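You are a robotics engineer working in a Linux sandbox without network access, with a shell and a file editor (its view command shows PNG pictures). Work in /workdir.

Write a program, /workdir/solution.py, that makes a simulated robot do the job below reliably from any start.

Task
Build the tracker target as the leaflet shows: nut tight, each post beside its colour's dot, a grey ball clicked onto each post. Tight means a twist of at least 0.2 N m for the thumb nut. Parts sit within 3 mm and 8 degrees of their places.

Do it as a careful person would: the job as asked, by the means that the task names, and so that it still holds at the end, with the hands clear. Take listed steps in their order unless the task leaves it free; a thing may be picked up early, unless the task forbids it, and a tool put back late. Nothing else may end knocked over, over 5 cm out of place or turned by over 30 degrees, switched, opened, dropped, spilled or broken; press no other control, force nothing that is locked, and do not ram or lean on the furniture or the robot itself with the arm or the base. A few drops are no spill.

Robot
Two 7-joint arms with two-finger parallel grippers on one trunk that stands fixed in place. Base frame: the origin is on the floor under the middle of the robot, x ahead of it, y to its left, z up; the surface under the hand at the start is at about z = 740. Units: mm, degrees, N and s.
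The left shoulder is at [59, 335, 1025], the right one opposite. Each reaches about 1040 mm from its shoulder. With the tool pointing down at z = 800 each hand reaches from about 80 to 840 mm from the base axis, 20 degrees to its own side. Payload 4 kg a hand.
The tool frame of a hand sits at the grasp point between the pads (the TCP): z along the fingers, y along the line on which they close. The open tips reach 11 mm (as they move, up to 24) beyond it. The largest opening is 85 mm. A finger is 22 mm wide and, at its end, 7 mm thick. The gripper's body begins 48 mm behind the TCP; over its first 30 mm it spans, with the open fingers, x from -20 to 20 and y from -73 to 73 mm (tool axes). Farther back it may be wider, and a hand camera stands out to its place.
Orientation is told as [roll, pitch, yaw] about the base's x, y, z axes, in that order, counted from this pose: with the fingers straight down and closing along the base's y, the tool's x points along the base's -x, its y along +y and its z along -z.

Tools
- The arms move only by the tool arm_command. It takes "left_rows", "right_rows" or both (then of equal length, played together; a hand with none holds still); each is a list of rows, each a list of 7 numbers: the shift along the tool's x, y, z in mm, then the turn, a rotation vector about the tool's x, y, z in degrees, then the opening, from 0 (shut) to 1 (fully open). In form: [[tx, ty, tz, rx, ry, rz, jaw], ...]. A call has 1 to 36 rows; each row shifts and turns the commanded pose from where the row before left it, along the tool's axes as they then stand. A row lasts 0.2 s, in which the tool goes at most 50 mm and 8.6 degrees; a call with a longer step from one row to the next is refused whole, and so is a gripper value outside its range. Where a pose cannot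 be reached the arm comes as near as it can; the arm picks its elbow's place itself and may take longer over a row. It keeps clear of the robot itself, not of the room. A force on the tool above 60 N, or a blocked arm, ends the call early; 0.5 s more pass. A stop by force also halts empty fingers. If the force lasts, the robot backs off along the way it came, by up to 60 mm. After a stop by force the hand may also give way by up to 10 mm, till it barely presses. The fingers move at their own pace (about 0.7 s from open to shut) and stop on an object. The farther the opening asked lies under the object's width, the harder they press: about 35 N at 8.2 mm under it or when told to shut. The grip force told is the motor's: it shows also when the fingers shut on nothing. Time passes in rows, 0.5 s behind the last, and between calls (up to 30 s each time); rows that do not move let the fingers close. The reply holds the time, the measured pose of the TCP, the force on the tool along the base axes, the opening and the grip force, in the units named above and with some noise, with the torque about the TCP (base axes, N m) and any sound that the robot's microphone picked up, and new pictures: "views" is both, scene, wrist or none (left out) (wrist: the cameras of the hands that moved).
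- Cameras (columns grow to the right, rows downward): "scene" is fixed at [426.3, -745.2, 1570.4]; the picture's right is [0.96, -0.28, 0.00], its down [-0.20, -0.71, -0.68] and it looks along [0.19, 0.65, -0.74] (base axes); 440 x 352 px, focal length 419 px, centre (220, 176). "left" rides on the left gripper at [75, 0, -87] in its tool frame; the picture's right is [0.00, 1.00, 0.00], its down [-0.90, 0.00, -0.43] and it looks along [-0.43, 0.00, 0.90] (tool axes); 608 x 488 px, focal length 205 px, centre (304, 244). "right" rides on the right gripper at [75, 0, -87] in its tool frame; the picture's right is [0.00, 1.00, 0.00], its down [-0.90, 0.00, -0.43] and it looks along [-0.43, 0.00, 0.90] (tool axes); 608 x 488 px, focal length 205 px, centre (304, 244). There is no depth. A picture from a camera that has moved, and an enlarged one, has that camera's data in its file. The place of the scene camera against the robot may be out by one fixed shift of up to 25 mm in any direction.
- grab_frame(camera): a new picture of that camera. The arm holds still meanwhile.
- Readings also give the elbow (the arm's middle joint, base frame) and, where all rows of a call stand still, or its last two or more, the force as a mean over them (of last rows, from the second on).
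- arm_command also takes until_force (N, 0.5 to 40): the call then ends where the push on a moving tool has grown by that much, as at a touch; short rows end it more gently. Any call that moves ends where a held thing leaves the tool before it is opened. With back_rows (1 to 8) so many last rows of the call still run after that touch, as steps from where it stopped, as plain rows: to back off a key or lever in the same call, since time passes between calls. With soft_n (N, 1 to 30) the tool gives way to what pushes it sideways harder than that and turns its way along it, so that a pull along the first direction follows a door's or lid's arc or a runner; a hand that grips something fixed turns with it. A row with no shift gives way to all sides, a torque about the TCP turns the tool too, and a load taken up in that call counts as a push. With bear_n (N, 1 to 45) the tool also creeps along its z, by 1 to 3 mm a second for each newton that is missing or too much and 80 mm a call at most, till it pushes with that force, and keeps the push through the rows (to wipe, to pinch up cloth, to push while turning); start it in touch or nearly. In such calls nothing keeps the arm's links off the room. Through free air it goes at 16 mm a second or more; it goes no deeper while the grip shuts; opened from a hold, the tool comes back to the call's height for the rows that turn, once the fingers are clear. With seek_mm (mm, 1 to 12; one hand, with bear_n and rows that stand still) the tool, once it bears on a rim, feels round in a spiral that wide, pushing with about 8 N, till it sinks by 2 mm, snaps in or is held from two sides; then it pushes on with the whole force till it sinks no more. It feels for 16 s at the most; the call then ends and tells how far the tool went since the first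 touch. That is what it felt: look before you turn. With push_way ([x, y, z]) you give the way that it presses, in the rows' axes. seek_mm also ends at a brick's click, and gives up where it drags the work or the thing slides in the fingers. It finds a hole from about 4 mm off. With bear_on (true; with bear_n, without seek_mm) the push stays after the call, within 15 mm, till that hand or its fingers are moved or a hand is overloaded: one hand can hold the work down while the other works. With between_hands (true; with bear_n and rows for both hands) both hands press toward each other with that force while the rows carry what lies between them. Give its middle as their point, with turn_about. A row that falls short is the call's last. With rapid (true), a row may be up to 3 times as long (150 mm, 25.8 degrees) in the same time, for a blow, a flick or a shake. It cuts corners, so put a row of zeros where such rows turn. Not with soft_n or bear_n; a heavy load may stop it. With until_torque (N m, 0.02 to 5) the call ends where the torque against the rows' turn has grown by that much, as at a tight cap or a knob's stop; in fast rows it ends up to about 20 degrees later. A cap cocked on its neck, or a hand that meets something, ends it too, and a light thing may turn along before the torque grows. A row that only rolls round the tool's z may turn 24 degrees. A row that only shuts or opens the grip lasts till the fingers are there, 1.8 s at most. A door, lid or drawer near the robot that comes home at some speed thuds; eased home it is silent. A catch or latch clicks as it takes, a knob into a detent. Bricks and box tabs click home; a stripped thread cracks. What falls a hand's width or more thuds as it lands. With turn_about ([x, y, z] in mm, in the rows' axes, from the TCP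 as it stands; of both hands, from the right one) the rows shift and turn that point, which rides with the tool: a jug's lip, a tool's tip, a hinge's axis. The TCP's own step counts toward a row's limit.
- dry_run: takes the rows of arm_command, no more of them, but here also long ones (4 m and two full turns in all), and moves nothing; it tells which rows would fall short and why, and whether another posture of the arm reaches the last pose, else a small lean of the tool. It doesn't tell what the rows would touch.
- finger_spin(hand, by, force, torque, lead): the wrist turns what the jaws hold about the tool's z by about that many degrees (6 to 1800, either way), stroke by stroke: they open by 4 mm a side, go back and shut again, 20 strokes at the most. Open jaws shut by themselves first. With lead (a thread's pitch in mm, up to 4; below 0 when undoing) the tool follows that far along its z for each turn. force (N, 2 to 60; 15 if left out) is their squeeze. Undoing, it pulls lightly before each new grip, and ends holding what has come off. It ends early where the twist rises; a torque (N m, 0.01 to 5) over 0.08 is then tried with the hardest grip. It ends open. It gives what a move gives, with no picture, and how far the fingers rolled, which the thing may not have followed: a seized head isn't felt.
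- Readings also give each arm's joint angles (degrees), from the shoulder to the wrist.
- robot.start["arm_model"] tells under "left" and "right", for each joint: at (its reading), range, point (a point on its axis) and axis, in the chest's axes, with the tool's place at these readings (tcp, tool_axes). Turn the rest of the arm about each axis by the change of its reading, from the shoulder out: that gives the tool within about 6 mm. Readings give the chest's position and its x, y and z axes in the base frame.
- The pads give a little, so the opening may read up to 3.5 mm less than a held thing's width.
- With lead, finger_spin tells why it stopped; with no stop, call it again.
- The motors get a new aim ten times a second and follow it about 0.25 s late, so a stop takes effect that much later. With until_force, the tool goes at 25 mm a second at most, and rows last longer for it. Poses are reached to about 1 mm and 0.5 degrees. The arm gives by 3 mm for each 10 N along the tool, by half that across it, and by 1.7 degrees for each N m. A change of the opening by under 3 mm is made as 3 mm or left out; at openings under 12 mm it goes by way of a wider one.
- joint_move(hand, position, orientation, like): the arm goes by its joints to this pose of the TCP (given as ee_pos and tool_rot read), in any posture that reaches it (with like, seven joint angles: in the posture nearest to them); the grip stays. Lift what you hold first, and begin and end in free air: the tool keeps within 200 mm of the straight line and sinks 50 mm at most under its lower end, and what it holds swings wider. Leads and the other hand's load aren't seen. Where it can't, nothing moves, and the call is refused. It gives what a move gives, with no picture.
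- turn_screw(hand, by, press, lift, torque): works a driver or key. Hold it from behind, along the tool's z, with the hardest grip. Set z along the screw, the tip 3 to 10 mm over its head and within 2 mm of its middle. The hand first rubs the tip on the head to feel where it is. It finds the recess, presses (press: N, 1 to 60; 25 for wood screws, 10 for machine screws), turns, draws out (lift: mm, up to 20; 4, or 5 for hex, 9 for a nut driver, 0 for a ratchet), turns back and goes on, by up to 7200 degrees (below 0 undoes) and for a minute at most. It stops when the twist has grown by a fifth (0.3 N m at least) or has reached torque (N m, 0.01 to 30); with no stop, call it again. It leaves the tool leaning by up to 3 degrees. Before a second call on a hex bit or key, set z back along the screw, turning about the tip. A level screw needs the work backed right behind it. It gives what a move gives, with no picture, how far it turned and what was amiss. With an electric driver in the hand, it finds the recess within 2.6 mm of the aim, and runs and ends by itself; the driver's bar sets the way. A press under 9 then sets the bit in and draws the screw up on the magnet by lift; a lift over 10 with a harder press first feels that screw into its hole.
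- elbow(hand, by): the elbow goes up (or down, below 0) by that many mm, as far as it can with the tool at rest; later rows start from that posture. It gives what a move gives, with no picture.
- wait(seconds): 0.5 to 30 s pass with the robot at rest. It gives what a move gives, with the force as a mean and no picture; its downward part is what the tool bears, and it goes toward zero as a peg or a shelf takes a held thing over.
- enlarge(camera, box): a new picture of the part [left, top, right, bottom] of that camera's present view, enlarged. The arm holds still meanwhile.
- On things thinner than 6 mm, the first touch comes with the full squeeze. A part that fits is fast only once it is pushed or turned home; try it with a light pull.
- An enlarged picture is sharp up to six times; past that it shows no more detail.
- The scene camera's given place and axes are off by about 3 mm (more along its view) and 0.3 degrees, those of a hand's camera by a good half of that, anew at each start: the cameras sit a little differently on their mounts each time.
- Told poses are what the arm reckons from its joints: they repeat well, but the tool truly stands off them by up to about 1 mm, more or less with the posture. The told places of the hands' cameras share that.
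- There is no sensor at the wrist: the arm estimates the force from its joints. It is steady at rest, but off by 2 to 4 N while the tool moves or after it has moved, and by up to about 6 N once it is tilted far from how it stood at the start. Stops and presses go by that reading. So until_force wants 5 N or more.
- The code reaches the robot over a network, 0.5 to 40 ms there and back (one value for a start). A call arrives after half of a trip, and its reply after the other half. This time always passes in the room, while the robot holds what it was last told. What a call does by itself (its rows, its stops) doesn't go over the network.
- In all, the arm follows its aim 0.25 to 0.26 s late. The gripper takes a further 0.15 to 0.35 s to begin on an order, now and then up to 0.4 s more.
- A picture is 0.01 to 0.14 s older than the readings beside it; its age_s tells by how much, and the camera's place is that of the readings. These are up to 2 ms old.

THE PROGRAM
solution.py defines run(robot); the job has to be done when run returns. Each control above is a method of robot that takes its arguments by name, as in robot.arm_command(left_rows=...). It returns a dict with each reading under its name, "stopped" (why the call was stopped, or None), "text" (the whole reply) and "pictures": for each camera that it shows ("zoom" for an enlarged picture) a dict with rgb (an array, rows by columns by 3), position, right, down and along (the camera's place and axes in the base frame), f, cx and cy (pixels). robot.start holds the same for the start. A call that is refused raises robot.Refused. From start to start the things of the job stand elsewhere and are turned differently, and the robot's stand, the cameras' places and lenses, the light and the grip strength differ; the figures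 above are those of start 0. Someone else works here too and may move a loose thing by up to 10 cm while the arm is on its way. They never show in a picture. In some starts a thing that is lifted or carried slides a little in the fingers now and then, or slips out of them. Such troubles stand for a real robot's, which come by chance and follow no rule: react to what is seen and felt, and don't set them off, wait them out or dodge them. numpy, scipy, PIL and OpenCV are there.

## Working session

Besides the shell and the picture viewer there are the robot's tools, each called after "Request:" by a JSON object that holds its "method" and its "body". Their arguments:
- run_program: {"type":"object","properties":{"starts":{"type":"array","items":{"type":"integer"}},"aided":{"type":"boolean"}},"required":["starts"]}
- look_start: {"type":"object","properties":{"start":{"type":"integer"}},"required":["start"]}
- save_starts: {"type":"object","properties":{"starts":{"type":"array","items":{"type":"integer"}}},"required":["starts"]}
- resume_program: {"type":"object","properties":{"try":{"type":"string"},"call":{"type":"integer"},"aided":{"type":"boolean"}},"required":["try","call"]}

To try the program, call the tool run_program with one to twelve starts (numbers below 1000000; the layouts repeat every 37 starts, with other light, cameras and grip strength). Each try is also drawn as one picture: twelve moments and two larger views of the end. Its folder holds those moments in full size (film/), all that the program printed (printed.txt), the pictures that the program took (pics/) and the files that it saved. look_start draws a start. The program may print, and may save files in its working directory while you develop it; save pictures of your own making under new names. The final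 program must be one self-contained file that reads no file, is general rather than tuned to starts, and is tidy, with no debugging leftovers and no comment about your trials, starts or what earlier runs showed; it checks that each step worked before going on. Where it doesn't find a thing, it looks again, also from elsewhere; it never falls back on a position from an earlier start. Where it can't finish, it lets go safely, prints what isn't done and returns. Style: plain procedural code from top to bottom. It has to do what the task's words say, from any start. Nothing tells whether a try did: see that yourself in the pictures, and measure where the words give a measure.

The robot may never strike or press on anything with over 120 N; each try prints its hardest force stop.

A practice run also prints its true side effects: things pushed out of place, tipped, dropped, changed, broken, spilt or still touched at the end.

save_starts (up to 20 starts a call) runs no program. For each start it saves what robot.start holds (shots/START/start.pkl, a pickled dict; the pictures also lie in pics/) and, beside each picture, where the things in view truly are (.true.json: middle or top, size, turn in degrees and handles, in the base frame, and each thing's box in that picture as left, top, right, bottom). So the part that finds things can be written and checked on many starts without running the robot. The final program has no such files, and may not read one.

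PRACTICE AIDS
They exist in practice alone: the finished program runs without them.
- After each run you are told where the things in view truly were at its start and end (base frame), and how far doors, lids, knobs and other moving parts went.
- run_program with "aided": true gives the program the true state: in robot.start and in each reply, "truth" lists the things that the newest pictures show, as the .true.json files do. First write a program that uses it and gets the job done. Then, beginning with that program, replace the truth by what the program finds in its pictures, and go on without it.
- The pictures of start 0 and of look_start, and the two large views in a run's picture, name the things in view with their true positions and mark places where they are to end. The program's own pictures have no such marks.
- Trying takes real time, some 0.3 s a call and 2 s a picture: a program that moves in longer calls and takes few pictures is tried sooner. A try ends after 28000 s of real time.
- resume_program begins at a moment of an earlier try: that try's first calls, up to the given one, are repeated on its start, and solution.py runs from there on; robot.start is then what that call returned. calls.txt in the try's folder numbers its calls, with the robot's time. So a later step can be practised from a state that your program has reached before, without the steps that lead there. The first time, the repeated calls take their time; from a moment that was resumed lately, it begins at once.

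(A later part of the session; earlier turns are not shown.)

```bash
cd /workdir; sed -n 620,1200p tmp/final.py
```

```text
    """Which points lie in front of bare table in some picture, so that nothing can be there."""
    bare = np.zeros(len(points), bool)
    for view in views:
        pixels = project(view, points)
        shown = is_shown(view, pixels, 1)
        bare[shown] |= shade(view.rgb[pixels[shown, 1].astype(int), pixels[shown, 0].astype(int)], "table")
    return bare


def map_scenery(views):
    """Maps what is too large to be a part: rack, tray and base, and other things as high as they might be."""
    coarse = 4
    grid = np.stack(np.mgrid[:MAP_SIZE[0]:coarse, :MAP_SIZE[1]:coarse], -1) + MAP_CORNER + coarse / 2
    grid = np.insert(grid, 2, TABLE + 6, 2)
    bare = bare_table(views, grid.reshape(-1, 3)).reshape(grid.shape[:2]).astype(np.uint8)
    bare = cv2.morphologyEx(bare, cv2.MORPH_OPEN, disc(1))
    top = max(cv2.findContours(bare, cv2.RETR_EXTERNAL, cv2.CHAIN_APPROX_SIMPLE)[0], key=cv2.contourArea)
    table = cv2.fillConvexPoly(np.zeros_like(bare), cv2.convexHull(top), 1)
    count, labels = cv2.connectedComponents(cv2.morphologyEx(table * (1 - bare), cv2.MORPH_OPEN, disc(6)))
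    other, cell.floors, cell.holes = np.zeros_like(bare), [], []
    for label in range(1, count):
        points = grid[labels == label]
        plate = fit_plate(views, points)
        if plate:
            cell.floors.append(placed(plate.corners, plate.pose))
            cell.holes.extend(placed(RACK_HOLES, plate.pose) if plate.top == RACK_TOP else [])
        elif length(points.mean(0) - cell.base[0]) > 40:
            other |= cv2.dilate((labels == label).astype(np.uint8), disc(2))
    standing = other > 0
    for z in range(10, 260, 10):
        other[standing] = z
        standing[standing] = ~bare_table(views, grid[standing] + z * UP)
    fine = np.ones((coarse, coarse), np.uint8)
    cell.table = np.kron(cv2.erode(table, disc(4)) * (other == 0), fine)
    cell.scenery = np.maximum(height_map(cell.floors), np.kron(cv2.morphologyEx(other, cv2.MORPH_CLOSE, disc(4)), fine))
    cell.floor = np.maximum(cell.scenery, height_map([placed(ring(BASE_RADIUS, BASE_TOP), cell.base)]))


def fit_plate(views, points):
    """The rack or the tray, if one of them covers these points."""
    centre, sides, angle = cv2.minAreaRect(points[:, :2].astype(np.float32))
    if abs(np.sort(sides) - PLATE).max() > 30:
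        return None
    pose = np.array([*centre, TABLE]), turn((angle + 90 * (sides[0] > sides[1])) * UP)
    shades = [view.rgb[row, column].sum() for view in views for pixels in [project(view, points)]
              for column, row in pixels[is_shown(view, pixels)].astype(int)]
    top = RACK_TOP if np.median(shades) > 2.6 else TRAY_TOP
    corners = block(*np.outer(PLATE, [-0.5, 0.5]), (0, top))
    result = fit(views, [solid(corners, "any")], pose, on_floor(8, 5), 12)
    return SimpleNamespace(corners=corners, top=top, pose=result.pose)


def floor_under(view, pixel, above):
    """The points at which a pixel's ray passes so far `above` the floor that is there."""
    for floor in (BASE_TOP, RACK_TOP, TRAY_TOP, 0):
        point = on_level(view, pixel, TABLE + floor + above)
        if cell.floor[map_cells(point)] == floor and cell.table[map_cells(point)]:
            yield point


def stances(kind, view, hull):
    """The poses in which a round part could stand or lie to make this patch in the picture."""
    pixel = centre_of(hull)
    seen_at = kind.height if kind.family == "spacer" else kind.middle
    for point in floor_under(view, pixel, seen_at):
        yield point - seen_at * UP, np.eye(3)
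        if kind is NUT:
            yield point + (kind.height - seen_at) * UP, turn([0, 180, 0])
    flat = np.array([on_level(view, corner, TABLE + kind.width / 2)[:2] for corner in hull], np.float32)
    _, sides, angle = cv2.minAreaRect(flat)
    directions = (angle + 90 * (sides[1] > sides[0]) + np.arange(0, 360, 180 if kind.family == "post" else 45)) % 360
    for point in floor_under(view, pixel, kind.width / 2):
        for direction in directions[(kind.family != "spacer") | (abs(directions - 180) <= 90)]:
            yield lying(kind, point, direction)


def lying(kind, middle, direction, slope=0):
    axes = turn(direction * UP) @ turn([0, kind.lean - slope, 0])
    return middle - kind.middle * axes[:, 2], axes


def is_upright(pose):
    return pose[1][2, 2] > 0.8


def is_lying(kind, pose):
    return kind.family != "frame" and abs(pose[1][2, 2]) < 0.6


def is_propped(kind, pose):
    """Whether a part neither stands nor lies level."""
    return min(abs(pose[1][2, 2] - np.cos(np.radians([0, kind.lean, 180])))) > 1e-9


def shapes_of(kind, pose):
    return kind.shapes if is_upright(pose) else kind.side_shapes


def fit_part(views, kind, pose, span, by_colour=True):
    """Fits a part along its floor; one that is propped up may also rise and tip."""
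    keyed, middle = kind.family == "frame", middle_of(kind, pose)
    shapes = shapes_of(kind, pose) if by_colour else colourless(shapes_of(kind, pose))
    moves = on_floor(span, 4 * span * (keyed or not is_upright(pose)))
    if is_propped(kind, pose):
        moves = np.vstack([moves, freedom([span * UP], 2 * span * pose[1].T[1 - keyed:2 + keyed])])
    return SimpleNamespace(kind=kind, **vars(fit(showing(views, middle) or views, shapes, pose, moves, span, middle)))


def merit(sighting):
    """How well a sighting fits, with credit for being level, for standing upright and for sitting in a hole."""
    in_hole = any(length(sighting.pose[0] - hole) < 5 for hole in cell.holes)
    credit = is_upright(sighting.pose) * (0.05 + 0.15 * in_hole) - 0.12 * is_propped(sighting.kind, sighting.pose)
    return sighting.share + credit


def find_round(views, kinds, colour):
    """Sightings of parts of these kinds in patches of a colour; posts are first looked for in the rack's holes."""
    sightings = [fit_part(views, kind, (hole, np.eye(3)), 4) for kind in kinds if kind.family == "post"
                 for hole in cell.holes if showing(views, hole + kind.middle * UP)]
    least, most = min(kind.width for kind in kinds) ** 2 / 3, max(kind.width * kind.height for kind in kinds) * 2.5
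    for view in views:
        for hull in blobs(view, colour, least, most):
            if any(seen.share > 0.8 and cv2.pointPolygonTest(hull.astype(np.float32), project(
                    view, middle_of(seen.kind, seen.pose)).tolist(), False) > 0 for seen in sightings):
                continue
            results = []
            for kind in kinds:
                for pose in stances(kind, view, hull):
                    face = max(shapes_of(kind, pose), key=lambda shape: shape.colour == colour)
                    if area(hull) > 0.5 * area(outline(view, placed(face.points, pose))[1]):
                        results.append(fit_part(views, kind, pose, 5))
            for seen in sorted(results, key=merit)[-1:]:
                sightings.append(seen)
                if seen.kind.family == "post" and not is_upright(seen.pose):
                    middle, direction = middle_of(seen.kind, seen.pose), bearing(seen.pose[1][:, 2])
                    sightings += [fit_part(views, seen.kind, lying(seen.kind, middle, direction, slope), 5)
                                  for slope in (12, -12)]
    return sightings


def dots_of(views, colour):
    """Where dots of a colour may be: on a level floor, or else where the rays from two pictures cross."""
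    patches = [(view, centre_of(hull)) for view in views for hull in blobs(view, colour, 15, 140)]
    level = [point for view, pixel in patches for point in floor_under(view, pixel, DOT_HEIGHT)]
    rays, crossings = [(view.eye, on_level(view, pixel, TABLE) - view.eye) for view, pixel in patches], []
    for (a, ray_a), (b, ray_b) in combinations(rays, 2):
        shares = np.linalg.lstsq(np.column_stack([ray_a, -ray_b]), b - a)[0]
        ends = a + shares[0] * ray_a, b + shares[1] * ray_b
        is_new = all(length(ends[0] - other) > 6 for other in crossings)
        if is_new and length(ends[0] - ends[1]) < 4 and 0.7 < shares[0] < 1:
            crossings.append(np.mean(ends, axis=0))
    return level, crossings


def find_frames(views, kinds):
    """Sightings of the star and the bar, by their red and green dots."""
    if not kinds:
        return []
    (level_reds, other_reds), (level_greens, other_greens) = dots_of(views, "red"), dots_of(views, "green")
    guesses = [(red, green, 0, 0) for red, green in product(level_reds, level_greens)]
    for red, green, roll in product(other_reds, other_greens, (0, 12, -12, 24, -24)):
        guesses.append((red, green, np.degrees(np.arctan2(green[2] - red[2], length((green - red)[:2]))), roll))
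    sightings = []
    for kind, (red, green, slope, roll) in product(kinds, guesses):
        axes = (turn(bearing(green - red) * UP) @ turn([0, -slope, 0]) @ turn([roll, 0, 0])
                @ turn(-bearing(kind.dots["green"] - kind.dots["red"]) * UP))
        pose = red - axes @ kind.dots["red"], axes
        is_known = any(seen.share > 0.7 and length(seen.pose[0] - pose[0]) < 12 for seen in sightings)
        if is_upright(pose) and length(placed(kind.dots["green"], pose) - green) < 7 and not is_known:
            sightings.append(fit_part(views, kind, pose, 4))
    return sightings


def find_by_outline(views, kind):
    """Sightings of a frame that hides its dots, as when it lies upside down: a black patch that ends in a socket."""
    views = [SimpleNamespace(**{**vars(view), "hidden": view.hidden.copy()}) for view in views]
    for view, floor in product(views, cell.floors + pieces_of(BASE, cell.base)):
        paint(view.hidden, view, floor, 1)
    sightings = []
    for view in views:
        for hull in blobs(view, "black", 1000, 20000):
            corners = [on_level(view, pixel, TABLE + 10) for pixel in hull]
            ends = max(combinations(corners, 2), key=lambda pair: length(pair[0] - pair[1]))
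            if any(seen.share > 0.7 and length(seen.pose[0] - np.mean(ends, axis=0)) < 40 for seen in sightings):
                continue
            for (end, other), (_, socket), roll in product((ends, ends[::-1]), kind.seats, (0, 90, 180, 270)):
                axes = turn(bearing(end - other) * UP) @ turn([roll, 0, 0]) @ turn(-bearing(socket) * UP)
                place = end - 9 * along(bearing(end - other)) - axes @ (socket - SOCKET_HEIGHT / 2 * UP)
                place[2] = TABLE - np.vstack(pieces_of(kind.shapes, (np.zeros(3), axes)))[:, 2].min()
                if cell.table[map_cells(place)]:
                    sightings.append(fit_part(views, kind, (place, axes), 4))
    for seen in sorted(sightings, key=merit)[-1:]:
        sightings.append(fit_part(views, kind, (seen.pose[0], turn([0.1, 0.1, 0]) @ seen.pose[1]), 4))
    return [seen for seen in sightings if seen.share > 0.55]


def sight_parts(views, kinds):
    """All parts of these kinds that the pictures show, the clearest first."""
    kinds = list({kind.name: kind for kind in kinds}.values())
    frames = [kind for kind in kinds if kind.family == "frame"]
    sightings = find_frames(views, frames)
    for kind in frames:
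        if not any(seen.kind is kind and seen.share > 0.5 for seen in sightings):
            sightings += find_by_outline(views, kind)
    for colour in dict.fromkeys(colour for kind in kinds for colour in kind.colours):
        sightings += find_round(views, [kind for kind in kinds if colour in kind.colours], colour)
    distinct = []
    for seen in sorted(sightings, key=merit, reverse=True):
        taken = height_map([piece for other in distinct for piece in pieces_of(other.kind.shapes, other.pose)])
        if seen.share > 0.3 and not taken[map_cells(middle_of(seen.kind, seen.pose))]:
            distinct.append(seen)
    return distinct


# ---------------------------------------------------------------- planning

PLAY, NARROW_PLAY = 6.0, 3.0        # the gap between each open pad and the part, as a rule and in a tight place
HOVER = 55.0                        # how far above a grip the hand stops to look
EASY = 4.0                          # the cost up to which a move is taken without looking for a better one
CROWDED = 140.0                     # the distance from the stem within which the target may hinder the hand
TIP, SHIFT = 40, 42.0               # how far the target may be tipped, and moved from its place, to free a part
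PROP = 60                           # the slope at which an overturned frame is stood on its end
UNLOAD = 14.0                       # how far the hand is raised to take the target's weight off the table


def obstacles(without=None, planned=()):
    """The heights of all that is on the table, but for one part, and of these pieces yet to be built."""
    pieces = [*pieces_of(BASE, cell.base), *planned]
    for part in cell.parts:
        if part is not without and part.pose is not None:
            pieces += pieces_of(part.kind.shapes, part.pose)
    return np.maximum(cell.floor, height_map(pieces))


def room_without(part, planned=()):
    """The obstacles' heights, widened by three margins, each with what it costs to come that near."""
    heights = obstacles(part, planned)
    return [(cv2.dilate(heights, disc(margin)), cost) for margin, cost in ((2, np.inf), (5, 1.5), (10, 0.4))]


@cache
def hand_points(width, play=PLAY):
    """Points all over the hand, opened for a part of that width."""
    opening = min(width + 2 * play, FULL_OPENING)
    tip = finger_tip(opening)
    points = [shape.points[::3] for shape in pad_shapes(opening) if shape.colour]
    for xs, ys, zs in gripper_boxes(opening):
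        if zs[1] > -25:
            points.append(block(xs, ys, (zs[0], min(zs[1], tip - 5)), 5))
        else:
            points.append(block(*[np.add(sorted(sides), (-3, 3)) for sides in (xs, ys, zs)], 10))
    return np.vstack(points) + (finger_tip(width) - tip) * UP


def is_covered(part, planned=()):
    """Whether something reaches over a part, so that it can't be lifted straight up."""
    own = height_map(pieces_of(part.kind.shapes, part.pose))
    return (obstacles(part, planned)[own > 0] > own[own > 0] + 6.0).mean() > 0.04


def is_plain(part, planned=()):
    """Whether a part stands or lies in the open, so that it can be gripped in the usual way."""
    return (is_upright(part.pose) or is_lying(part.kind, part.pose)) and not is_covered(part, planned)


def is_crowded(part):
    return length((part.pose[0] - cell.base[0])[:2]) < CROWDED


def is_on_base(part):
    return length((middle_of(part.kind, part.pose) - cell.base[0])[:2]) < BASE_RADIUS + 2


def pose_cost(hand, tool, width, room, rise, play=PLAY):
    """What it costs to hold a part at this pose of the tool, coming straight down from `rise` above."""
    cost = max(strain(hand, tool), strain(hand, raised(tool, rise)))
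    if cost < np.inf:
        points = placed(hand_points(width, play), tool)
        where = map_cells(points)
        cost += next((price for heights, price in room if (points[:, 2] < TABLE + 1 + heights[where]).any()), 0)
< truncated lines 281-301 >
...2], axes
    return pinching(point, kind.width, min(kind.bite, kind.width / 2 - 1.5), axes, tilt)


def spun(pose, angle):
    return pose[0], turn(angle * UP) @ pose[1]


def best_move(kind, start, goal, room, rise, plumb=False):
    """The cheapest way to take a part from `start` to `goal` in one grip; with `plumb` the tool must point down."""
    best = SimpleNamespace(cost=np.inf)
    if is_upright(start):
        hub_flats = bearing(start[1][:, 0]) + np.arange(22.5, 360, 45)
        headings = hub_flats if kind.family == "frame" else range(-180, 180, 15)
        tilts = (0, 2, 4) if plumb else range(-10, 51, 5)
    else:
        skews = (0, 15, -15, 30, -30) if kind is BALL and not is_upright(goal) else [0]
        headings, tilts = bearing(start[1][:, 1]) + np.add.outer((90, -90), skews).ravel(), range(-60, 61, 5)
    spins = range(0, 360, 15) if kind.family != "frame" and is_upright(goal) else [0]
    for hand in SIDE:
        for tilt in tilts:
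            takes = [(pose_cost(hand, tool, kind.width, room, HOVER), tool)
                     for heading in headings for tool in [gripping(kind, start, heading, tilt)]]
            if kind.family != "frame" and is_upright(start):
                takes = [min(takes, key=lambda take: take[0])]
            for take_cost, tool in takes:
                grip = compose(inverse(start), tool)
                lean = heading_and_tilt(goal[1] @ grip[1])[1]
                cost = take_cost + (tilt / 60) ** 4 + ((lean / 3) ** 2 if plumb else ((lean - 6) / 30) ** 2)
                for spin in spins if cost < best.cost else []:
                    seat = spun(goal, spin)
                    total = cost + pose_cost(hand, compose(seat, grip), kind.width, room, rise)
                    if total < best.cost:
                        best = SimpleNamespace(cost=total, hand=hand, grip=grip, goal=seat)
    return best


def free_spots(part):
    """A few roomy places on the table within easy reach and away from the target."""
    blocked = (obstacles(part) > 0) | (cell.table == 0)
    roomy = cv2.distanceTransform((~blocked).astype(np.uint8), cv2.DIST_L2, 5)
    need = 25 + max(length(point[:2]) for shape in part.kind.shapes for point in shape.points[::5])
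    spots = []
    for near in ((480, 0), (560, 170), (560, -170), (480, 300), (480, -300)):
        grid = np.stack(np.mgrid[-90:91:10, -90:91:10, :1], -1).reshape(-1, 3) + [*near, TABLE]
        space = roomy[map_cells(grid)] * (np.linalg.norm(grid - cell.base[0], axis=1) > CROWDED + 15)
        choice = np.argmax(np.minimum(space, need + 25) - 0.1 * np.hypot(*(grid[:, :2] - near).T))
        if space[choice] > need:
            spots.append(grid[choice].astype(float))
    return spots


def stopovers(part, upright):
    """Poses in which the part could stand, or lie, on a free spot to be gripped anew."""
    kind = part.kind
    yaws = [0] if upright and kind.family != "frame" else range(0, 360, 30)
    return [(spot, turn(yaw * UP)) if upright else lying(kind, spot + kind.width / 2 * UP, yaw)
            for spot in free_spots(part) for yaw in yaws]


def cheapest(moves):
    return min(moves, key=lambda move: move.cost, default=SimpleNamespace(cost=np.inf))


def plan_move(part, step):
    """The next move for a part: to its seat, or to a free spot first if no single grip serves well.

    What lies on its side, but for a post, is first stood up on the table.
    """
    kind, room = part.kind, room_without(part)
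    if not is_plain(part):
        return cheapest([])
    to_seat = is_upright(part.pose) or kind.family == "post"
    goals = [seat_of(step)] if to_seat else stopovers(part, True)

    def onward(start):
        return cheapest(best_move(kind, start, goal, room, step.depth + 15, to_seat and kind is NUT) for goal in goals)

    best = onward(part.pose)
    best.aim = "seat" if to_seat else "stopover"
    for between in stopovers(part, is_upright(part.pose)) if best.cost > EASY else []:
        first = best_move(kind, part.pose, between, room, HOVER)
        first.cost, first.aim = first.cost + 2, "stopover"
        if first.cost < best.cost:
            first.cost += onward(between).cost
            best = cheapest([best, first])
    best.part, best.width, best.play = part, kind.width, PLAY
    return best


def plan_aside(part, planned=()):
    """The cheapest usual move of a part onto a free spot, as it would be with the planned pieces built."""
    room = room_without(part, planned)
    goals = stopovers(part, is_upright(part.pose)) if is_plain(part, planned) else []
    best = cheapest(best_move(part.kind, part.pose, goal, room, HOVER) for goal in goals)
    best.aim, best.part, best.width, best.play = "stopover", part, part.kind.width, PLAY
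    return best


def plan_clearing(steps):
    """A move that takes a part out of the way if it would be hemmed in by the time it is needed, or None."""
    for part in cell.parts:
        if part.pose and not part.built and part.kind is not steps[0].kind and is_crowded(part):
            its_turn = max(number for number, step in enumerate(steps) if step.kind is part.kind)
            planned = [piece for step in steps[:its_turn] for piece in pieces_of(step.kind.shapes, seat_of(step))]
            later = plan_aside(part, planned).cost
            if later > 1.5 and (move := plan_aside(part)).cost < later - 1:
                return move
    return None


def pinches(part):
    """All ways to pinch a part by one of its knobs: the knob, the tool's pose, the width and how poor a hold it is."""
    axis = part.pose[1][:, 2]
    for centre, diameter, extent in part.kind.knobs:
        if abs(axis[2]) > 0.8 or part.kind is BALL:
            outward = bearing(part.pose[1] @ along(bearing(centre)))
            ways = [(outward + angle, diameter) for angle in range(0, 360, 15)]
        else:
            ways = [(bearing(axis) + angle, extent if angle % 180 else diameter) for angle in range(0, 360, 90)]
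        for (heading, width), tilt, bite in product(ways, range(-20, 61, 10), (6, 3.5)):
            if width < 35:
                tool = pinching(placed(centre, part.pose), width, bite, tool_axes(heading, tilt), tilt)
                yield centre, tool, width, (tilt / 60) ** 2 + (6 - bite) / 2 + length(centre[:2]) / 60


def ways_down(part, knob, grip, outward):
    """The part's axes in which to set it down after a pinch, each with its cost; the arm reaches `outward`.

    A part that is upside down is laid on its side, to be stood up next. An overturned frame is stood on its far end,
    leaning so that it comes to rest on its underside, or else it is laid along the arm, where that is easier.
    """
    tilt, is_upside_down = heading_and_tilt(part.pose[1] @ grip[1])[1], part.pose[1][2, 2] < -0.8
    if part.kind.family != "frame" or is_upright(part.pose):
        yield tool_axes(outward, tilt - 90 * is_upside_down) @ grip[1].T, 0
        return
    yield tool_axes(outward, tilt) @ grip[1].T, 13
    for swing in range(0, 360, 30) if knob[:2].any() and tilt > 45 else []:
        axes = turn((outward + swing) * UP) @ turn([0, -PROP, 0]) @ turn(-bearing(knob) * UP)
        if not is_upside_down or abs(axes[2] @ grip[1][:, 1]) < 0.1:
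            yield axes, 0


def plan_rescue(part):
    """Any way to get a part onto a free spot."""
    room = [(cv2.dilate(obstacles(), disc(1)), np.inf), *room_without(part)]
    spots, best = free_spots(part), cheapest([])
    for (knob, tool, width, poorness), hand in product([] if is_covered(part) else pinches(part), SIDE):
        grip = compose(inverse(part.pose), tool)
        cost = poorness + pose_cost(hand, tool, width, room, HOVER, NARROW_PLAY)
        for spot in spots if cost < best.cost else []:
            for axes, price in ways_down(part, knob, grip, bearing(spot - cell.arms[hand].shoulder)):
                body = np.vstack(pieces_of(part.kind.shapes, (np.zeros(3), axes)))
                goal = spot - [*body.mean(0)[:2], body[:, 2].min()], axes
                total = cost + price + pose_cost(hand, raised(compose(goal, grip), 2), width, room, HOVER, NARROW_PLAY)
                if total < best.cost:
                    best = SimpleNamespace(cost=total, hand=hand, grip=grip, goal=goal, aim="rescue", part=part,
                                           width=width, play=NARROW_PLAY)
    return best


def tipped(toward, angle):
    """The base's pose when it is tipped over its rim."""
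    return nudged(cell.base, np.r_[0, 0, 0, angle * along(toward + 90)], cell.base[0] + BASE_RADIUS * along(toward))


def plan_shift(part):
    """A way to free a part from under the target's arms, by holding the target at its top.

    It is tipped if the part lies on it, so that the part slides off, and then slid a little way off.
    """
    middle = middle_of(part.kind, part.pose)
    loose = [piece for other in cell.parts if other.pose and other is not part and not is_on_base(other)
             and not other.built for piece in pieces_of(other.kind.shapes, other.pose)]
    around = cv2.dilate(np.maximum(cell.scenery, height_map(loose)), disc(4))
    target = pieces_of(BASE, cell.base) + [piece for other in cell.parts if other.built
                                           for piece in pieces_of(other.kind.shapes, other.pose)]

    def is_free(pose, pieces):
        moved = placed(np.vstack(pieces), compose(pose, inverse(cell.base)))
        return (moved[:, 2] > TABLE - 0.5 + around[map_cells(moved)]).all()

    ways = bearing(middle - cell.base[0]) + np.array([0, 30, -30, 60, -60, 90, -90]) if is_on_base(part) else []
    toward = next((way for way in ways if is_free(tipped(way, TIP), target[1:])), None)
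    tipping = [cell.base] if toward is None else [tipped(toward, angle) for angle in np.r_[0:TIP:4, TIP:-1:-4]]
    places = [place for angle in range(0, 360, 15) for place in [cell.home + SHIFT * along(angle)] if all(
        is_free((cell.base[0] + share * (place - cell.base[0]), cell.base[1]), target) for share in (0.3, 0.65, 1))]
    goal = max(places + [cell.base[0]], key=lambda place: length((place - middle)[:2])), cell.base[1]
    has_nut = any(other.kind is NUT and other.built for other in cell.parts)
    point, width = (STEM_TOP - 1.5, NUT.width) if has_nut else (STEM_TOP - 4, 6)
    room, best = room_without(None), cheapest([])
    for hand, heading, tilt in product(SIDE if is_crowded(part) else [], range(-180, 180, 15), range(-10, 31, 10)):
        tool = pinching(placed(point * UP, cell.base), width, 5.5, tool_axes(heading, tilt), tilt)
        grip = compose(inverse(cell.base), tool)
        cost = pose_cost(hand, tool, width, room, HOVER) + max(
            pose_cost(hand, compose(pose, grip), width, [(around, np.inf)], 0) for pose in [*tipping[::5], goal])
        if cost < best.cost:
            best = SimpleNamespace(cost=cost, hand=hand, grip=grip, goal=goal, aim="shift", width=width,
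                                   tipping=tipping)
    return best


def choose_move(step):
    """Plans for the loose parts of the step's kind, first for those that the growing target will crowd.

    One that was lost over the target and shows nowhere may be caught on it; now and then that is tipped to free it.
    """
    found = [part for part in cell.parts if part.kind is step.kind and not part.built and part.pose]
    for plan in (lambda part: plan_move(part, step), plan_rescue, plan_shift):
        moves = []
        for part in sorted(found, key=lambda part: (not is_crowded(part), not is_upright(part.pose))):
            moves.append(plan(part))
            if moves[-1].cost < (np.inf if is_crowded(part) else EASY):
                break
        if cheapest(moves).cost < np.inf:
            return cheapest(moves)
    lost_at = cell.lost.get(step.kind.name)
    if step.moves % 5 == 3 and lost_at is not None and length((lost_at - cell.base[0])[:2]) < CROWDED:
        place = cell.base[0] + BASE_RADIUS / 2 * along(bearing(lost_at - cell.base[0]) + 120 * (step.moves // 5))
        if (move := plan_shift(SimpleNamespace(kind=step.kind, pose=(place, np.eye(3))))).cost < np.inf:
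            return move
    raise Trouble(f"neither hand can get at the {step.kind.name}" if found else f"no {step.kind.name} is to be seen")


def within_reach(hand, pose):
    """The pose, drawn in level toward the shoulder if the arm would be stretched out."""
    arm = cell.arms[hand]
    wrist = pose[0] - arm.hand * pose[1][:, 2] - arm.shoulder
    most = np.sqrt(max((arm.upper + arm.fore - 8) ** 2 - wrist[2] ** 2, 0))
    return pose[0] - max(0, length(wrist[:2]) - most) * along(bearing(wrist)), pose[1]


def travel(hand, goal):
    """Swings the hand and its load to a pose, no higher than it takes to clear what lies between."""
    arm = cell.arms[hand]
    arm.goal = goal
    if cell.floor is None:
        play(hand, [goal], 40)
        return
    ends = []
    for pose in (arm.aim, goal):
        wrist, direction = pose[0] - arm.hand * pose[1][:, 2] - arm.shoulder, arm_bearing(hand, pose)
        heading, tilt = heading_and_tilt(pose[1])
        ends.append([length(wrist[:2]), wrist[2], direction, wrap(heading - direction), tilt])
    count = int(3 + length(goal[0] - arm.aim[0]) / 18 + abs(np.diff(ends, axis=0)[0, 2:]).max() / 6)
    path = []
    for radius, z, direction, roll, tilt in np.linspace(*ends, count):
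        axes = tool_axes(direction + roll, tilt)
        path.append((arm.shoulder + radius * along(direction) + z * UP + arm.hand * axes[:, 2], axes))
    path[0], path[-1] = arm.aim, goal
    points = np.vstack([hand_points(FULL_OPENING if arm.opening > 60 else 20)]
                       + (pieces_of(arm.load.kind.shapes, arm.hold) if arm.load else []))
    heights = np.maximum(cv2.dilate(obstacles(), disc(18)), 42) + TABLE + 16
    needed = np.array([pose[0][2] + max(0, (heights[map_cells(moved)] - moved[:, 2]).max())
                       for pose in path for moved in [placed(points, pose)]])
    apart = np.maximum(abs(np.subtract.outer(np.arange(count), np.arange(count))) - 1, 0)
    levels = (needed - 12 * apart).max(1)
    path = [within_reach(hand, raised(pose, level - pose[0][2])) for pose, level in zip(path, levels)]
    stopped = play(hand, path + [goal])["stopped"]
    check_load(hand)
    if stopped:
        raise Trouble(f"the {hand} arm was stopped on its way ({stopped})")
    if not is_at(hand, goal):
        arm.aim = tool_pose(hand)
        play(hand, [goal])
    if not is_at(hand, goal):
        swing_to(hand, within_reach(hand, raised(goal, max(0, tool_pose(hand)[0][2] - goal[0][2]))))
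        play(hand, [goal])
        check_load(hand)
    if not is_at(hand, goal):
        raise Trouble(f"the {hand} arm fell short of its pose")


def check_load(hand):
    arm = cell.arms[hand]
    if arm.load and cell.reading[hand + "_width"] < arm.held_width - 6:
        name, arm.load = arm.load.kind.name, None
        cell.lost[name] = tool_pose(hand)[0]
        raise Trouble(f"the {name} is no longer between the fingers")
```

```bash
cd /workdir; sed -n 1200,1743p tmp/final.py
```

```text
def rest_pose(hand):
    return np.array([330.0, SIDE[hand] * 480, 980]), tool_axes(0, 0)


def park(hand):
    if not is_at(hand, rest_pose(hand)):
        travel(hand, rest_pose(hand))


def untangle(hand):
    """A steep grip can leave the wrist or the shoulder flipped over, which costs range; they are turned back."""
    joints = np.array(cell.reading[hand + "_joint angles"])
    if joints[1] < 0 or abs(joints[[0, 2, 4]]).max() > 100:
        pose = np.array([570.0, SIDE[hand] * 480, 1030]), tool_axes(0, 35)
        travel(hand, pose)
        with suppress(Trouble):
            swing_to(hand, pose)
# ---------------------------------------------------------------- looking

WIDE_BOX, FINGER_BOX = (144, 40, 464, 297), (194, 220, 414, 396)


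def scan_table(shift):
    """Pictures of the whole table from a grid of places, moved by `shift`; each hand takes its own side."""
    views = []
    for hand, side in SIDE.items():
        park(other_hand(hand))
        arm, fingers = cell.arms[hand], []
        arm.opening = FULL_OPENING
        rows = [(430, 0), (530, 16), (610, 32)]
        for column, y in enumerate((540, 340, 115)):
            for x, tilt in rows[::-1] if column % 2 else rows:
                travel(hand, (np.array([x, side * y, 975.0]) + shift, tool_axes(0, tilt)))
                views.append(snap(hand, WIDE_BOX))
                if not arm.lens.any() and tilt == 16:
                    fingers.append(snap(hand, FINGER_BOX))
        if fingers:
            calibrate(hand, fingers)
            for view in views:
                view.eye = view.eye + view.tool[1] @ arm.lens * (view.hand == hand)
    return views


def other_hand(hand):
    return "left" if hand == "right" else "right"


def blank_out_built(view):
    blank_out(view, BASE[1:], cell.base)
    for part in cell.parts:
        if part.built:
            blank_out(view, part.kind.shapes, part.pose)


def move_target(before, after):
    """Notes that the base, with all that is built on it, has gone from one pose to another."""
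    change = compose(after, inverse(before))
    cell.base = compose(change, cell.base)
    for part in cell.parts:
        if part.built:
            part.pose = compose(change, part.pose)


def is_clear(sighting, share):
    """Whether so much of a part's outline was seen.

    A frame is vouched for by its dots and needs less; on the base, whose lettering has edges too, a part needs more.
    """
    on_base = length((sighting.pose[0] - cell.base[0])[:2]) < BASE_RADIUS + 10
    factor = 0.7 if sighting.kind.family == "frame" else 1.2 if on_base else 1
    return sighting.hits > 12 and sighting.share > share * factor


def survey():
    """Finds the base, the scenery and all loose parts anew."""
    cell.surveys += 1
    views = scan_table(np.array([(0, 0, 0), (25, 70, 15), (-15, -70, 30)][(cell.surveys - 1) % 3]))
    base = find_base(views)
    if cell.base is None:
        if base is None:
            raise Trouble("the base is not to be seen")
        cell.base, cell.home = base, base[0]
    if base and (length(base[0] - cell.base[0]) > 5 or length(turn_of(base[1] @ cell.base[1].T)) > 5):
        move_target(cell.base, base)
    map_scenery(views)
    follow_target("right")
    for view in views:
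        blank_out_built(view)
    loose = [part for part in cell.parts if not part.built]
    sightings = [seen for seen in sight_parts(views, [part.kind for part in loose]) if is_clear(seen, 0.52)]
    for part in loose:
        seen = next((seen for seen in sightings if seen.kind is part.kind), None)
        sightings = [other for other in sightings if other is not seen]
        part.pose = seen and seen.pose
    cell.stale = False


def look_around(hand):
    """Makes sure that bare table doesn't show where a loose part should be.

    Shiny metal can mirror the table, so a place is called into doubt only once.
    """
    view = snap(hand, (64, 30, 544, 415))
    for part in cell.parts:
        if part.pose and not part.built and all(length(place - part.pose[0]) > 6 for place in cell.doubted):
            middles = np.array([piece.mean(0) for piece in pieces_of(part.kind.shapes, part.pose)])
            if bare_table([view], middles).mean() > 0.6 and fit_part([view], part.kind, part.pose, 3).share < 0.3:
                cell.doubted.append(part.pose[0])
                raise Trouble(f"the {part.kind.name} seems to have left its place")


def look_closely(hand, part):
    """Measures a loose part's pose from the hand above it; in deep shade, its outline has to do without its colour."""
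    kind = part.kind
    view = snap_around(hand, np.vstack(pieces_of(kind.shapes, part.pose)), 22)
    blank_out_built(view)
    sightings = [fit_part([view], kind, part.pose, 4)]
    if kind.family != "frame":
        sightings += [seen for seen in sight_parts([view], [kind])
                      if length(middle_of(kind, seen.pose) - middle_of(kind, part.pose)) < 20]
    seen = max(sightings, key=merit)
    by_colour = is_clear(seen, 0.4)
    if not by_colour:
        seen = fit_part([view], kind, part.pose, 4, by_colour)
        if not is_clear(seen, 0.5):
            raise Trouble(f"the {kind.name} is not where it was seen")
    part.pose = fit_part([view], kind, seen.pose, 1.5, by_colour).pose


def load_pose(hand):
    return compose(tool_pose(hand), cell.arms[hand].hold)


def look_at_load(hand):
    """Measures how the part sits between the pads, where it may have slid or tipped; tells whether that worked."""
    arm = cell.arms[hand]
    kind = arm.load.kind
    view = in_tool(snap_around(hand, np.vstack(pieces_of(kind.shapes, load_pose(hand))), 12))
    blank_out(view, pad_shapes(view.opening)[::2], (np.zeros(3), np.eye(3)))
    shapes, end_on = colourless(kind.shapes), arm.hold[1][0, 2] > 0.5
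    if kind.family == "post" and not end_on:
        shapes[:2] = kind.shapes[0], solid(kind.shapes[1].points)
    down, grip = -UP @ view.tool[1], placed([0, 0, kind.grip], arm.hold)
    hinges = np.eye(3) if kind is BALL else np.eye(3)[1:2]
    moves = freedom([*0.7 * np.eye(3), 1.5 * down], [*1.5 * hinges, 1.5 * arm.hold[1][:, 2] * (kind.family == "frame")])
    hops = [np.r_[slide * down, tip * hinge] for slide, tip, hinge in product((0, 4, 8, -7), (0, 9, -9), hinges)]
    result = search(view, shapes, arm.hold, moves, 3, grip, hops)
    if result.share > 0.3:
        arm.hold = result.pose
    return result.share > 0.3


def measure(hand, shapes, pose, moves, pivot, spin=0):
    """Fits a piece of the target in a new picture, leaving out what is built above it; it may have spun so far."""
    view = snap_around(hand, np.vstack(pieces_of(shapes, pose)), 12)
    for part in cell.parts:
        if part.built and part.pose[0][2] > pose[0][2] + 1:
            blank_out(view, part.kind.shapes, part.pose)
    hops = [sign * hop for hop in [*on_floor(4, spin), *on_floor(0, 2 * spin)[2:]] for sign in (1, -1)]
    result = search(view, shapes, pose, moves, 4, pivot, hops)
    return result


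def look_at_seat(hand, step):
    """The step's seat as it is seen from where the hand is now."""
    seat = seat_of(step)
    if step.onto is None:
        shapes, pose, moves = BASE, cell.base, on_floor(2, 0.2)
    else:
        shapes, pose, moves = step.onto.kind.shapes, step.onto.part.pose, on_floor(2, 1.5 * (step.kind is NUT))
    if step.kind.family == "post":
        first = 1 + 3 * int(np.argmin([length(socket - step.seat) for _, socket in step.onto.kind.seats]))
        shapes = shapes[first:first + 3] + [mark(ring(3.2, SOCKET_HEIGHT - 1.7, step.seat), "dark")]
    if step.kind is BALL:
        moves = freedom(2 * np.eye(3)[:2], np.eye(3)[:2])
    result = measure(hand, shapes, pose, moves, seat[0])
    if result.share < 0.3:
        raise Trouble(f"the seat for the {step.kind.name} is not to be seen")
    return placed(step.seat, result.pose), seat[1]


def go_to_view(hand, place, aside):
    travel(hand, (np.array([place[0] - 70, place[1] + aside, 965]), tool_axes(0, 12)))


def find_on_seat(hand, kind, seat):
    """The pose of a part on this seat, or None; looks from where the hand is, then from other sides."""
    keyed = kind.family == "frame"
    for aside in (None, 30, -30, 70, -70):
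        if aside:
            go_to_view(hand, seat[0], aside)
        result = measure(hand, kind.shapes, seat, on_floor(2, 1.5 * keyed), seat[0], 5 * keyed)
        if result.share > 0.33 and length(result.pose[0] - seat[0]) < 7:
            return result.pose
    return None


def follow_target(hand):
    """Measures by the star whether the base has turned or slid a little, and then how the bar stands over it."""
    for frame in [part for part in cell.parts if part.kind.family == "frame" and part.built]:
        go_to_view(hand, cell.base[0], 0)
        result = measure(hand, frame.kind.shapes, frame.pose, on_floor(3, 3), frame.pose[0], 6)
        if result.share > 0.4:
            pose = result.pose if length(result.pose[0] - frame.pose[0]) > 5 else (frame.pose[0], result.pose[1])
            if frame.kind is STAR:
                move_target(frame.pose, pose)
            frame.pose = pose


# ---------------------------------------------------------------- the work

# For each family: the force to lower it with, and the height above its seat under which it has gone on.
FEEL = {"spacer": (12, 5), "frame": (12, 5), "nut": (7, 8), "post": (7, 3.5), "ball": (7, 3.5)}
AIMS = ((0, 0), (0, 0), (1.3, 0), (-1.3, 0), (0, 1.2), (0, -1.2))       # ahead and aside of the seat as it is seen
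TIGHT, NUT_SQUEEZE = 0.2, 31.0     # the twist in N m that the nut must bear, and the squeeze in N to turn it with
MOST_MOVES = 20                    # after so many moves a step is given up


def list_steps():
    """The leaflet's steps in order. Each names a kind of part, what it goes onto, its seat there and how deep."""
    def step(name, kind, onto, seat, depth):
        return SimpleNamespace(name=name, kind=kind, onto=onto, seat=np.array(seat, float), depth=depth, part=None,
                               moves=0)

    stack, z = {}, BASE_TOP
    for kind in (SHORT_SPACER, STAR, LONG_SPACER, BAR):
        stack[kind.name] = step(f"{kind.name} on the stem", kind, None, z * UP, STEM_TOP - z)
        z += kind.height
    nut = step("thumb nut tight", NUT, stack[BAR.name], BAR.height * UP, STEM_TOP - z)
    posts = [step(f"{colour} post on the {frame.name}", POSTS[colour], stack[frame.name], socket - 10 * UP, 10)
             for frame in (STAR, BAR) for colour, socket in frame.seats]
    balls = [step(f"ball on the {post.name}", BALL, post, (post.kind.height - 6) * UP, 6) for post in posts]
    return [*stack.values(), nut, *posts, *balls]


def seat_of(step):
    """Where a step's part belongs: on what it goes onto, as that has been built or else as it is planned."""
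    below = cell.base if step.onto is None else step.onto.part.pose if step.onto.part else seat_of(step.onto)
    return compose(below, (step.seat, np.eye(3)))


def close_on(hand, tool, width, name):
    """Comes down on a thing from above and shuts the fingers on it."""
    play(hand, [raised(tool, 30)], rest=2)
    settle(hand, raised(tool, 30))
    if play(hand, [tool], 5, until_force=8)["stopped"]:
        play(hand, [raised(tool, HOVER)])
        raise Trouble(f"the fingers met something on their way to the {name}")
    closed_to = set_opening(hand, 0)
    if not -5 < closed_to - width < 2:
        let_go(hand)
        raise Trouble(f"the fingers closed to {closed_to} mm instead of on the {name}")


def reach_over(hand, tool, width, gap):
    park(other_hand(hand))
    untangle(hand)
    arm = cell.arms[hand]
    arm.held_width = width
    arm.opening = arm.release = width + 2 * gap
    travel(hand, raised(tool, HOVER))


def pick_up(move):
    """Takes the part as planned; gives False, with nothing touched, if a close look calls for a new plan."""
    hand, part = move.hand, move.part
    arm, planned = cell.arms[hand], compose(part.pose, move.grip)
    reach_over(hand, planned, move.width, move.play)
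    look_around(hand)
    look_closely(hand, part)
    tool = compose(part.pose, move.grip)
    if length(tool[0] - planned[0]) > 8 or length(turn_of(tool[1] @ planned[1].T)) > 12 or np.isinf(
            pose_cost(hand, tool, move.width, room_without(part), HOVER, move.play)):
        return False
    close_on(hand, tool, move.width, part.kind.name)
    arm.load, arm.hold, arm.origin, part.pose = part, compose(inverse(tool_pose(hand)), part.pose), part.pose, None
    arm.hold[0][1] = inverse(move.grip)[0][1]
    play(hand, [raised(tool, 14)], 4, rest=0)
    play(hand, [raised(tool, HOVER)], 12)
    check_load(hand)
    return True


def shift_target(move):
    """Tips and slides the target as planned; if it sticks and leans instead of sliding, it is eased back."""
    hand, start, goal = move.hand, compose(cell.base, move.grip), compose(move.goal, move.grip)
    reach_over(hand, start, move.width, PLAY)
    close_on(hand, start, move.width, "target")
    play(hand, [compose(pose, move.grip) for pose in move.tipping], 6)
    for pose in (raised(start, UNLOAD), raised(goal, UNLOAD), goal):
        play(hand, [pose], 3, rest=5)
    if tool_pose(hand)[0][2] < goal[0][2] + 4:
        move_target(cell.base, move.goal)
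    else:
        play(hand, [start], 3, rest=5)
    let_go(hand)


def holding_at(hand, pose):
    """The tool's pose that puts its load at `pose`."""
    return compose(pose, inverse(cell.arms[hand].hold))


def let_go(hand):
    arm = cell.arms[hand]
    arm.load = None
    set_opening(hand, arm.release)
    play(hand, [raised(arm.aim, 20)], 7, rest=0)
    play(hand, [within_reach(hand, raised(arm.aim, HOVER - 20))], 12)


def ease_down(hand):
    """Lowers a frame that stands on its far end till it lies all but flat; it turns between the pads as it goes."""
    arm, start = cell.arms[hand], tool_pose(hand)
    heading, tilt = heading_and_tilt(start[1])
    pinch = (finger_tip(arm.held_width) - 5) * UP
    span = np.linalg.norm(np.vstack(pieces_of(arm.load.kind.shapes, arm.hold)) - pinch, axis=1).max()
    slope = np.arcsin(min((placed(pinch, start)[2] - TABLE - 4) / span, 1))
    angles = np.linspace(slope, 10 / span, 20)
    arc = span * (np.outer(np.cos(angles), along(heading)) + np.outer(np.sin(angles), UP))
    turns = [tool_axes(heading, angle) for angle in np.linspace(tilt, 0, 20)]
    play(hand, [(placed(pinch, start) + point - arc[0] - axes @ pinch, axes) for point, axes in zip(arc, turns)], 6,
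         until_force=15)


def set_down(hand, pose):
    part = cell.arms[hand].load
    travel(hand, holding_at(hand, raised(pose, 25)))
    look_at_load(hand)
    play(hand, [holding_at(hand, raised(pose, 14))], rest=2)
    settle(hand, holding_at(hand, raised(pose, 14)))
    feel_down(hand, 18, 5)
    check_load(hand)
    if part.kind.family == "frame" and heading_and_tilt(tool_pose(hand)[1])[1] < -50:
        ease_down(hand)
    part.pose = pose
    let_go(hand)


def hover_near(hand, step, seat):
    """Brings the load near its seat, held back where there is room so that the camera sees past it."""
    part = cell.arms[hand].load
    room = room_without(part)
    for back, up in ((18, 14), (9, 26), (0, 40), (0, 14)):
        place, axes = holding_at(hand, raised(seat, step.depth + up))
        tool = place - back * along(heading_and_tilt(axes)[0]), axes
        if pose_cost(hand, tool, part.kind.width, room, 0) < np.inf:
            break
    travel(hand, tool)


def clicks_on(hand):
    """Pushes the ball home; tells whether it was heard to snap."""
    return any("snap" in feel_down(hand, 3, force)["text"] for force in (18, 26))


def bring_home(hand, step, spin):
    """Lowers the load onto its seat, and looks and aims anew till it goes on. Gives the seat as it was seen."""
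    kind = step.kind
    force, slack = FEEL[kind.family]
    for ahead, aside in AIMS:
        hover_near(hand, step, spun(seat_of(step), spin))
        if not look_at_load(hand):
            raise Trouble(f"the {kind.name} doesn't sit in the fingers as it should")
        seat = look_at_seat(hand, step)
        heading = heading_and_tilt(tool_pose(hand)[1])[0]
        tool = holding_at(hand, spun((seat[0] + ahead * along(heading) + aside * along(heading + 90), seat[1]), spin))
        if np.isinf(pose_cost(hand, raised(tool, 3), kind.width, [(obstacles(), np.inf)], 0)):
            raise Trouble(f"the {kind.name} has slid too far in the fingers")
        play(hand, [raised(tool, step.depth + 14)], 8, rest=0)
        play(hand, [raised(tool, step.depth + 3)], 4, rest=2)
        settle(hand, raised(tool, step.depth + 3))
        feel_down(hand, step.depth + 6, force, 2 if step.depth < 15 else 4)
        check_load(hand)
        if load_pose(hand)[0][2] - seat[0][2] < slack and (kind is not BALL or clicks_on(hand)):
            return seat
        play(hand, [raised(tool, step.depth + 14)], 5)
    raise Trouble(f"the {kind.name} doesn't go onto its seat")


def twist(hand, opening, by, **options):
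    """Grips the nut anew with the wrist in the middle of its range, turns it slowly on, and opens."""
    place, axes = cell.arms[hand].aim = tool_pose(hand)
    back = wrap(heading_and_tilt(axes)[0] - arm_bearing(hand, (place, axes))) - by / 2
    play(hand, [(place, axes @ turn([0, 0, back * share])) for share in (0.5, 1)])
    set_opening(hand, opening)
    path = [(place, axes @ turn([0, 0, back + angle])) for angle in range(3, by + 1, 3)]
    stopped = play(hand, path, **options)["stopped"]
    set_opening(hand, NUT.width + 2 * PLAY)
    return stopped


def nut_opening(hand):
    """The opening to ask for so that the pads press on the nut as they should, or else as hard as they can."""
    for under in range(6, 12):
        set_opening(hand, NUT.width - under)
        squeeze = cell.reading[hand + "_grasp_force"]
        set_opening(hand, NUT.width + 2 * PLAY)
        if squeeze > NUT_SQUEEZE:
            return NUT.width - under
    return 0


def has_turned(hand):
    """Whether the star shows that the loose base has begun to turn along with the nut."""
    star = next(part for part in cell.parts if part.kind is STAR)
    result = measure(hand, STAR.shapes, star.pose, on_floor(2, 3), star.pose[0], 6)
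    return result.share < 0.3 or length(turn_of(result.pose[1] @ star.pose[1].T)) > 2.5


def tighten(hand):
    """Spins the nut down, turns it on till the pads slip or the base yields, and tests that it bears the twist."""
    arm = cell.arms[hand]
    arm.load, arm.opening = None, NUT.width + 2 * PLAY
    for _ in range(15):
        if order("finger_spin", hand=hand, by=1500, force=15, torque=TIGHT, lead=0.75)["stopped"]:
            arm.aim = tool_pose(hand)
            opening = nut_opening(hand)
            for _ in range(6):
                twist(hand, opening, 24)
                if has_turned(hand):
                    break
            if all(twist(hand, opening, 45, until_torque=TIGHT) for _ in range(2)):
                return True
    return False


def put_on(move, step):
    """Seats the load; it counts as on if it is seen there, or if it was felt to go on and lies nowhere else."""
    hand, kind = move.hand, step.kind
    seat = bring_home(hand, step, turn_of(move.goal[1] @ seat_of(step)[1].T)[2])
    holds = kind is not NUT or tighten(hand)
    let_go(hand)
    if not holds:
        raise Trouble("the nut doesn't come tight")
    seen = find_on_seat(hand, kind, seat)
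    if seen is None:
        survey()
    step.part = next((part for part in cell.parts if part.kind is kind and part.pose is None), None)
    if step.part is None:
        raise Trouble(f"the {kind.name} has come off its seat")
    step.part.pose, step.part.built = (seat_of(step)[0], (seen or seat)[1]), True
    if kind is NUT:
        follow_target(hand)


def empty_hands():
    """Puts what a hand still holds back where it came from."""
    for hand, arm in cell.arms.items():
        if arm.load:
            set_down(hand, arm.origin)


def carry_out(move, step):
    if move.aim == "shift":
        shift_target(move)
        cell.stale = True
    elif pick_up(move):
        if move.aim == "seat":
            put_on(move, step)
        else:
            set_down(move.hand, move.goal)
            cell.stale = move.aim == "rescue"


def work_at(steps):
    """Makes one move toward the first of these steps, which are all that is left to do."""
    empty_hands()
    if cell.stale:
        survey()
    move = plan_clearing(steps) or choose_move(steps[0])
    try:
        carry_out(move, steps[0])
    except Trouble:
        cell.arms[move.hand].mishaps.append(cell.arms[move.hand].goal)
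        raise


def inspect(steps):
    """Looks once more at each ball, or at its post if it has none; what is missing is to be done again."""
    balls = [step for step in steps if step.kind is BALL and step.onto.part]
    if balls:
        empty_hands()
        park("left")
        go_to_view("right", cell.base[0], 0)
    for ball in balls:
        for step in (ball, ball.onto) if ball.part else (ball.onto,):
            if find_on_seat("right", step.kind, step.part.pose):
                break
            print(f"{step.name}: it is no longer on its seat")
            step.part.built, step.part.pose, cell.stale = False, None, True
            step.part = None


def build(steps):
    """Works through the steps, surveying the table anew after each trouble, till all are done or one is hopeless.

    What has been built is inspected at the end and whenever a step drags on.
    """
    while (to_do := [step for step in steps if not step.part]) and to_do[0].moves < MOST_MOVES:
        step = to_do[0]
        step.moves += 1
        try:
            if step.moves % 5 == 0:
                inspect(steps)
            else:
                work_at(to_do)
            if all(other.part for other in steps):
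                inspect(steps)
        except Trouble as trouble:
            print(f"{step.name}: {trouble}")
            cell.stale = True


def stand_clear(hand):
    """Puts a load back where it came from, or else down on what lies under it, and takes the hand away."""
    arm = cell.arms[hand]
    with suppress(Trouble):
        if arm.load:
            set_down(hand, arm.origin)
    try:
        if arm.load:
            feel_down(hand, load_pose(hand)[0][2] - TABLE, 5)
            let_go(hand)
        park(hand)
    except Trouble as trouble:
        print(f"The {hand} hand is not parked: {trouble}")


def run(robot):
    cell.robot, cell.reading = robot, robot.start
    cell.arms = {hand: measure_arm(hand) for hand in SIDE}
    cell.parts = [SimpleNamespace(kind=kind, pose=None, built=False) for kind in STOCK]
    cell.base, cell.floor, cell.surveys, cell.stale, cell.doubted, cell.lost = None, None, 0, True, [], {}
    steps = list_steps()
    for hand in SIDE:
        with suppress(Trouble):
            swing_to(hand, rest_pose(hand))
    build(steps)
    for hand in SIDE:
        stand_clear(hand)
    undone = [step.name for step in steps if not step.part]
    print("Not done: " + "; ".join(undone) if undone else "The tracker target is built.")
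```

```bash
cd /workdir; sed -n 895,925p tmp/final.py; grep -n -B3 -A3 "result = search(view, shapes, pose, moves, 4, pivot, hops)" src/h_look.py; tail -c 200 src/g_plan.py | cat -A | tail -4; grep -n -E '^\s*(log|DBG)\(' src/*.py | cut -c1-150
```

```text
    cost = max(strain(hand, tool), strain(hand, raised(tool, rise)))
    if cost < np.inf:
        points = placed(hand_points(width, play), tool)
        where = map_cells(points)
        cost += next((price for heights, price in room if (points[:, 2] < TABLE + 1 + heights[where]).any()), 0)
    return cost


def pinching(point, width, bite, axes, tilt):
    """The tool's pose for holding a point between the pads' lower corners, which reach `bite` below it."""
    sine = abs(np.sin(np.radians(tilt)))
    inward = np.clip((bite - 5) / (sine + 0.3), 0, 6)
    behind_tips = 5 + (bite - 5 - inward * sine) / np.cos(np.radians(tilt))
    return point - axes @ [(inward - 6) * (1 if tilt >= 0 else -1), 0, finger_tip(width) - behind_tips], axes


def gripping(kind, pose, heading, tilt):
    """The tool's pose for taking a part that stands or lies at `pose`.

    The nut is so low that it can be stood up only in the very middle of the pads' tips.
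    """
    point, axes = placed(kind.grip * UP, pose), tool_axes(heading, tilt)
    if is_upright(pose):
        return pinching(point, kind.width, kind.bite, pose[1] @ tool_axes(heading - bearing(pose[1][:, 0]), tilt), tilt)
    if kind is NUT:
        return point - (finger_tip(kind.width) - 5) * axes[:, 2], axes
    return pinching(point, kind.width, min(kind.bite, kind.width / 2 - 1.5), axes, tilt)


def spun(pose, angle):
    return pose[0], turn(angle * UP) @ pose[1]
147-        if part.built and part.pose[0][2] > pose[0][2] + 1:
148-            blank_out(view, part.kind.shapes, part.pose)
149-    hops = [sign * hop for hop in [*on_floor(4, spin), *on_floor(0, 2 * spin)[2:]] for sign in (1, -1)]
150:    result = search(view, shapes, pose, moves, 4, pivot, hops)
151-    log('measure', view.id, result.share, result.hits, result.pose[0] - pose[0], turn_of(result.pose[1] @ pose[1].T))
152-    DBG(view, shapes, result.pose)
153-    return result
        pose = np.array([570.0, SIDE[hand] * 480, 1030]), tool_axes(0, 35)$
        travel(hand, pose)$
        with suppress(Trouble):$
            swing_to(hand, pose)$
src/e_fit.py:95:    log('   search', near.share, near.hits, far.hits, 'FAR' if far.hits > 1.2 * near.hits + 2 else '')
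src/f_find.py:67:    log('base', result.share)
src/f_find.py:268:    log('outline', kind.name, len(sightings), [(round(s.share, 2), round(s.pose[1][2, 2], 2), np.round(s.pose[0]).tolist()) for s in
src/h_look.py:41:    log('target', placed(cell.base[0], change) - cell.base[0], turn_of(change[1]))
src/h_look.py:79:    log('survey', [(p.kind.name, p.pose and np.round(p.pose[0]).tolist(), p.pose and is_upright(p.pose)) for p in loose])
src/h_look.py:107:    log('close', view.id, kind.name, seen.pose[0], seen.pose[0] - part.pose[0], is_upright(seen.pose), np.array([s.share for s in si
src/h_look.py:108:    DBG(view, shapes_of(kind, seen.pose), seen.pose)
src/h_look.py:112:        log('plain', seen.share)
src/h_look.py:136:    log('load', view.id, kind.name, result.share, tool_pose(hand)[1] @ (placed([0, 0, kind.grip], result.pose) - grip), turn_of(resu
src/h_look.py:137:    DBG(view, shapes, result.pose)
src/h_look.py:151:    log('measure', view.id, result.share, result.hits, result.pose[0] - pose[0], turn_of(result.pose[1] @ pose[1].T))
src/h_look.py:152:    DBG(view, shapes, result.pose)
src/i_work.py:83:        log('shift', tool_pose(hand)[0] - pose[0], cell.reading[hand + '_force'], cell.reading[hand + '_width'])
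src/i_work.py:165:        log('over', load_pose(hand)[0] - seat[0])
src/i_work.py:168:        log('down', load_pose(hand)[0] - seat[0])
src/i_work.py:171:        log('RETRY')
src/i_work.py:182:    log('grip', cell.reading[hand + "_grasp_force"])
src/i_work.py:186:    log('twist', stopped)
src/i_work.py:269:    log('PLAN', steps[0].name, move.aim, move.hand, move.cost, *(heading_and_tilt((cell.base if move.aim == 'shift' else move.part.p
src/i_work.py:309:            log('TROUBLE', trouble)
```

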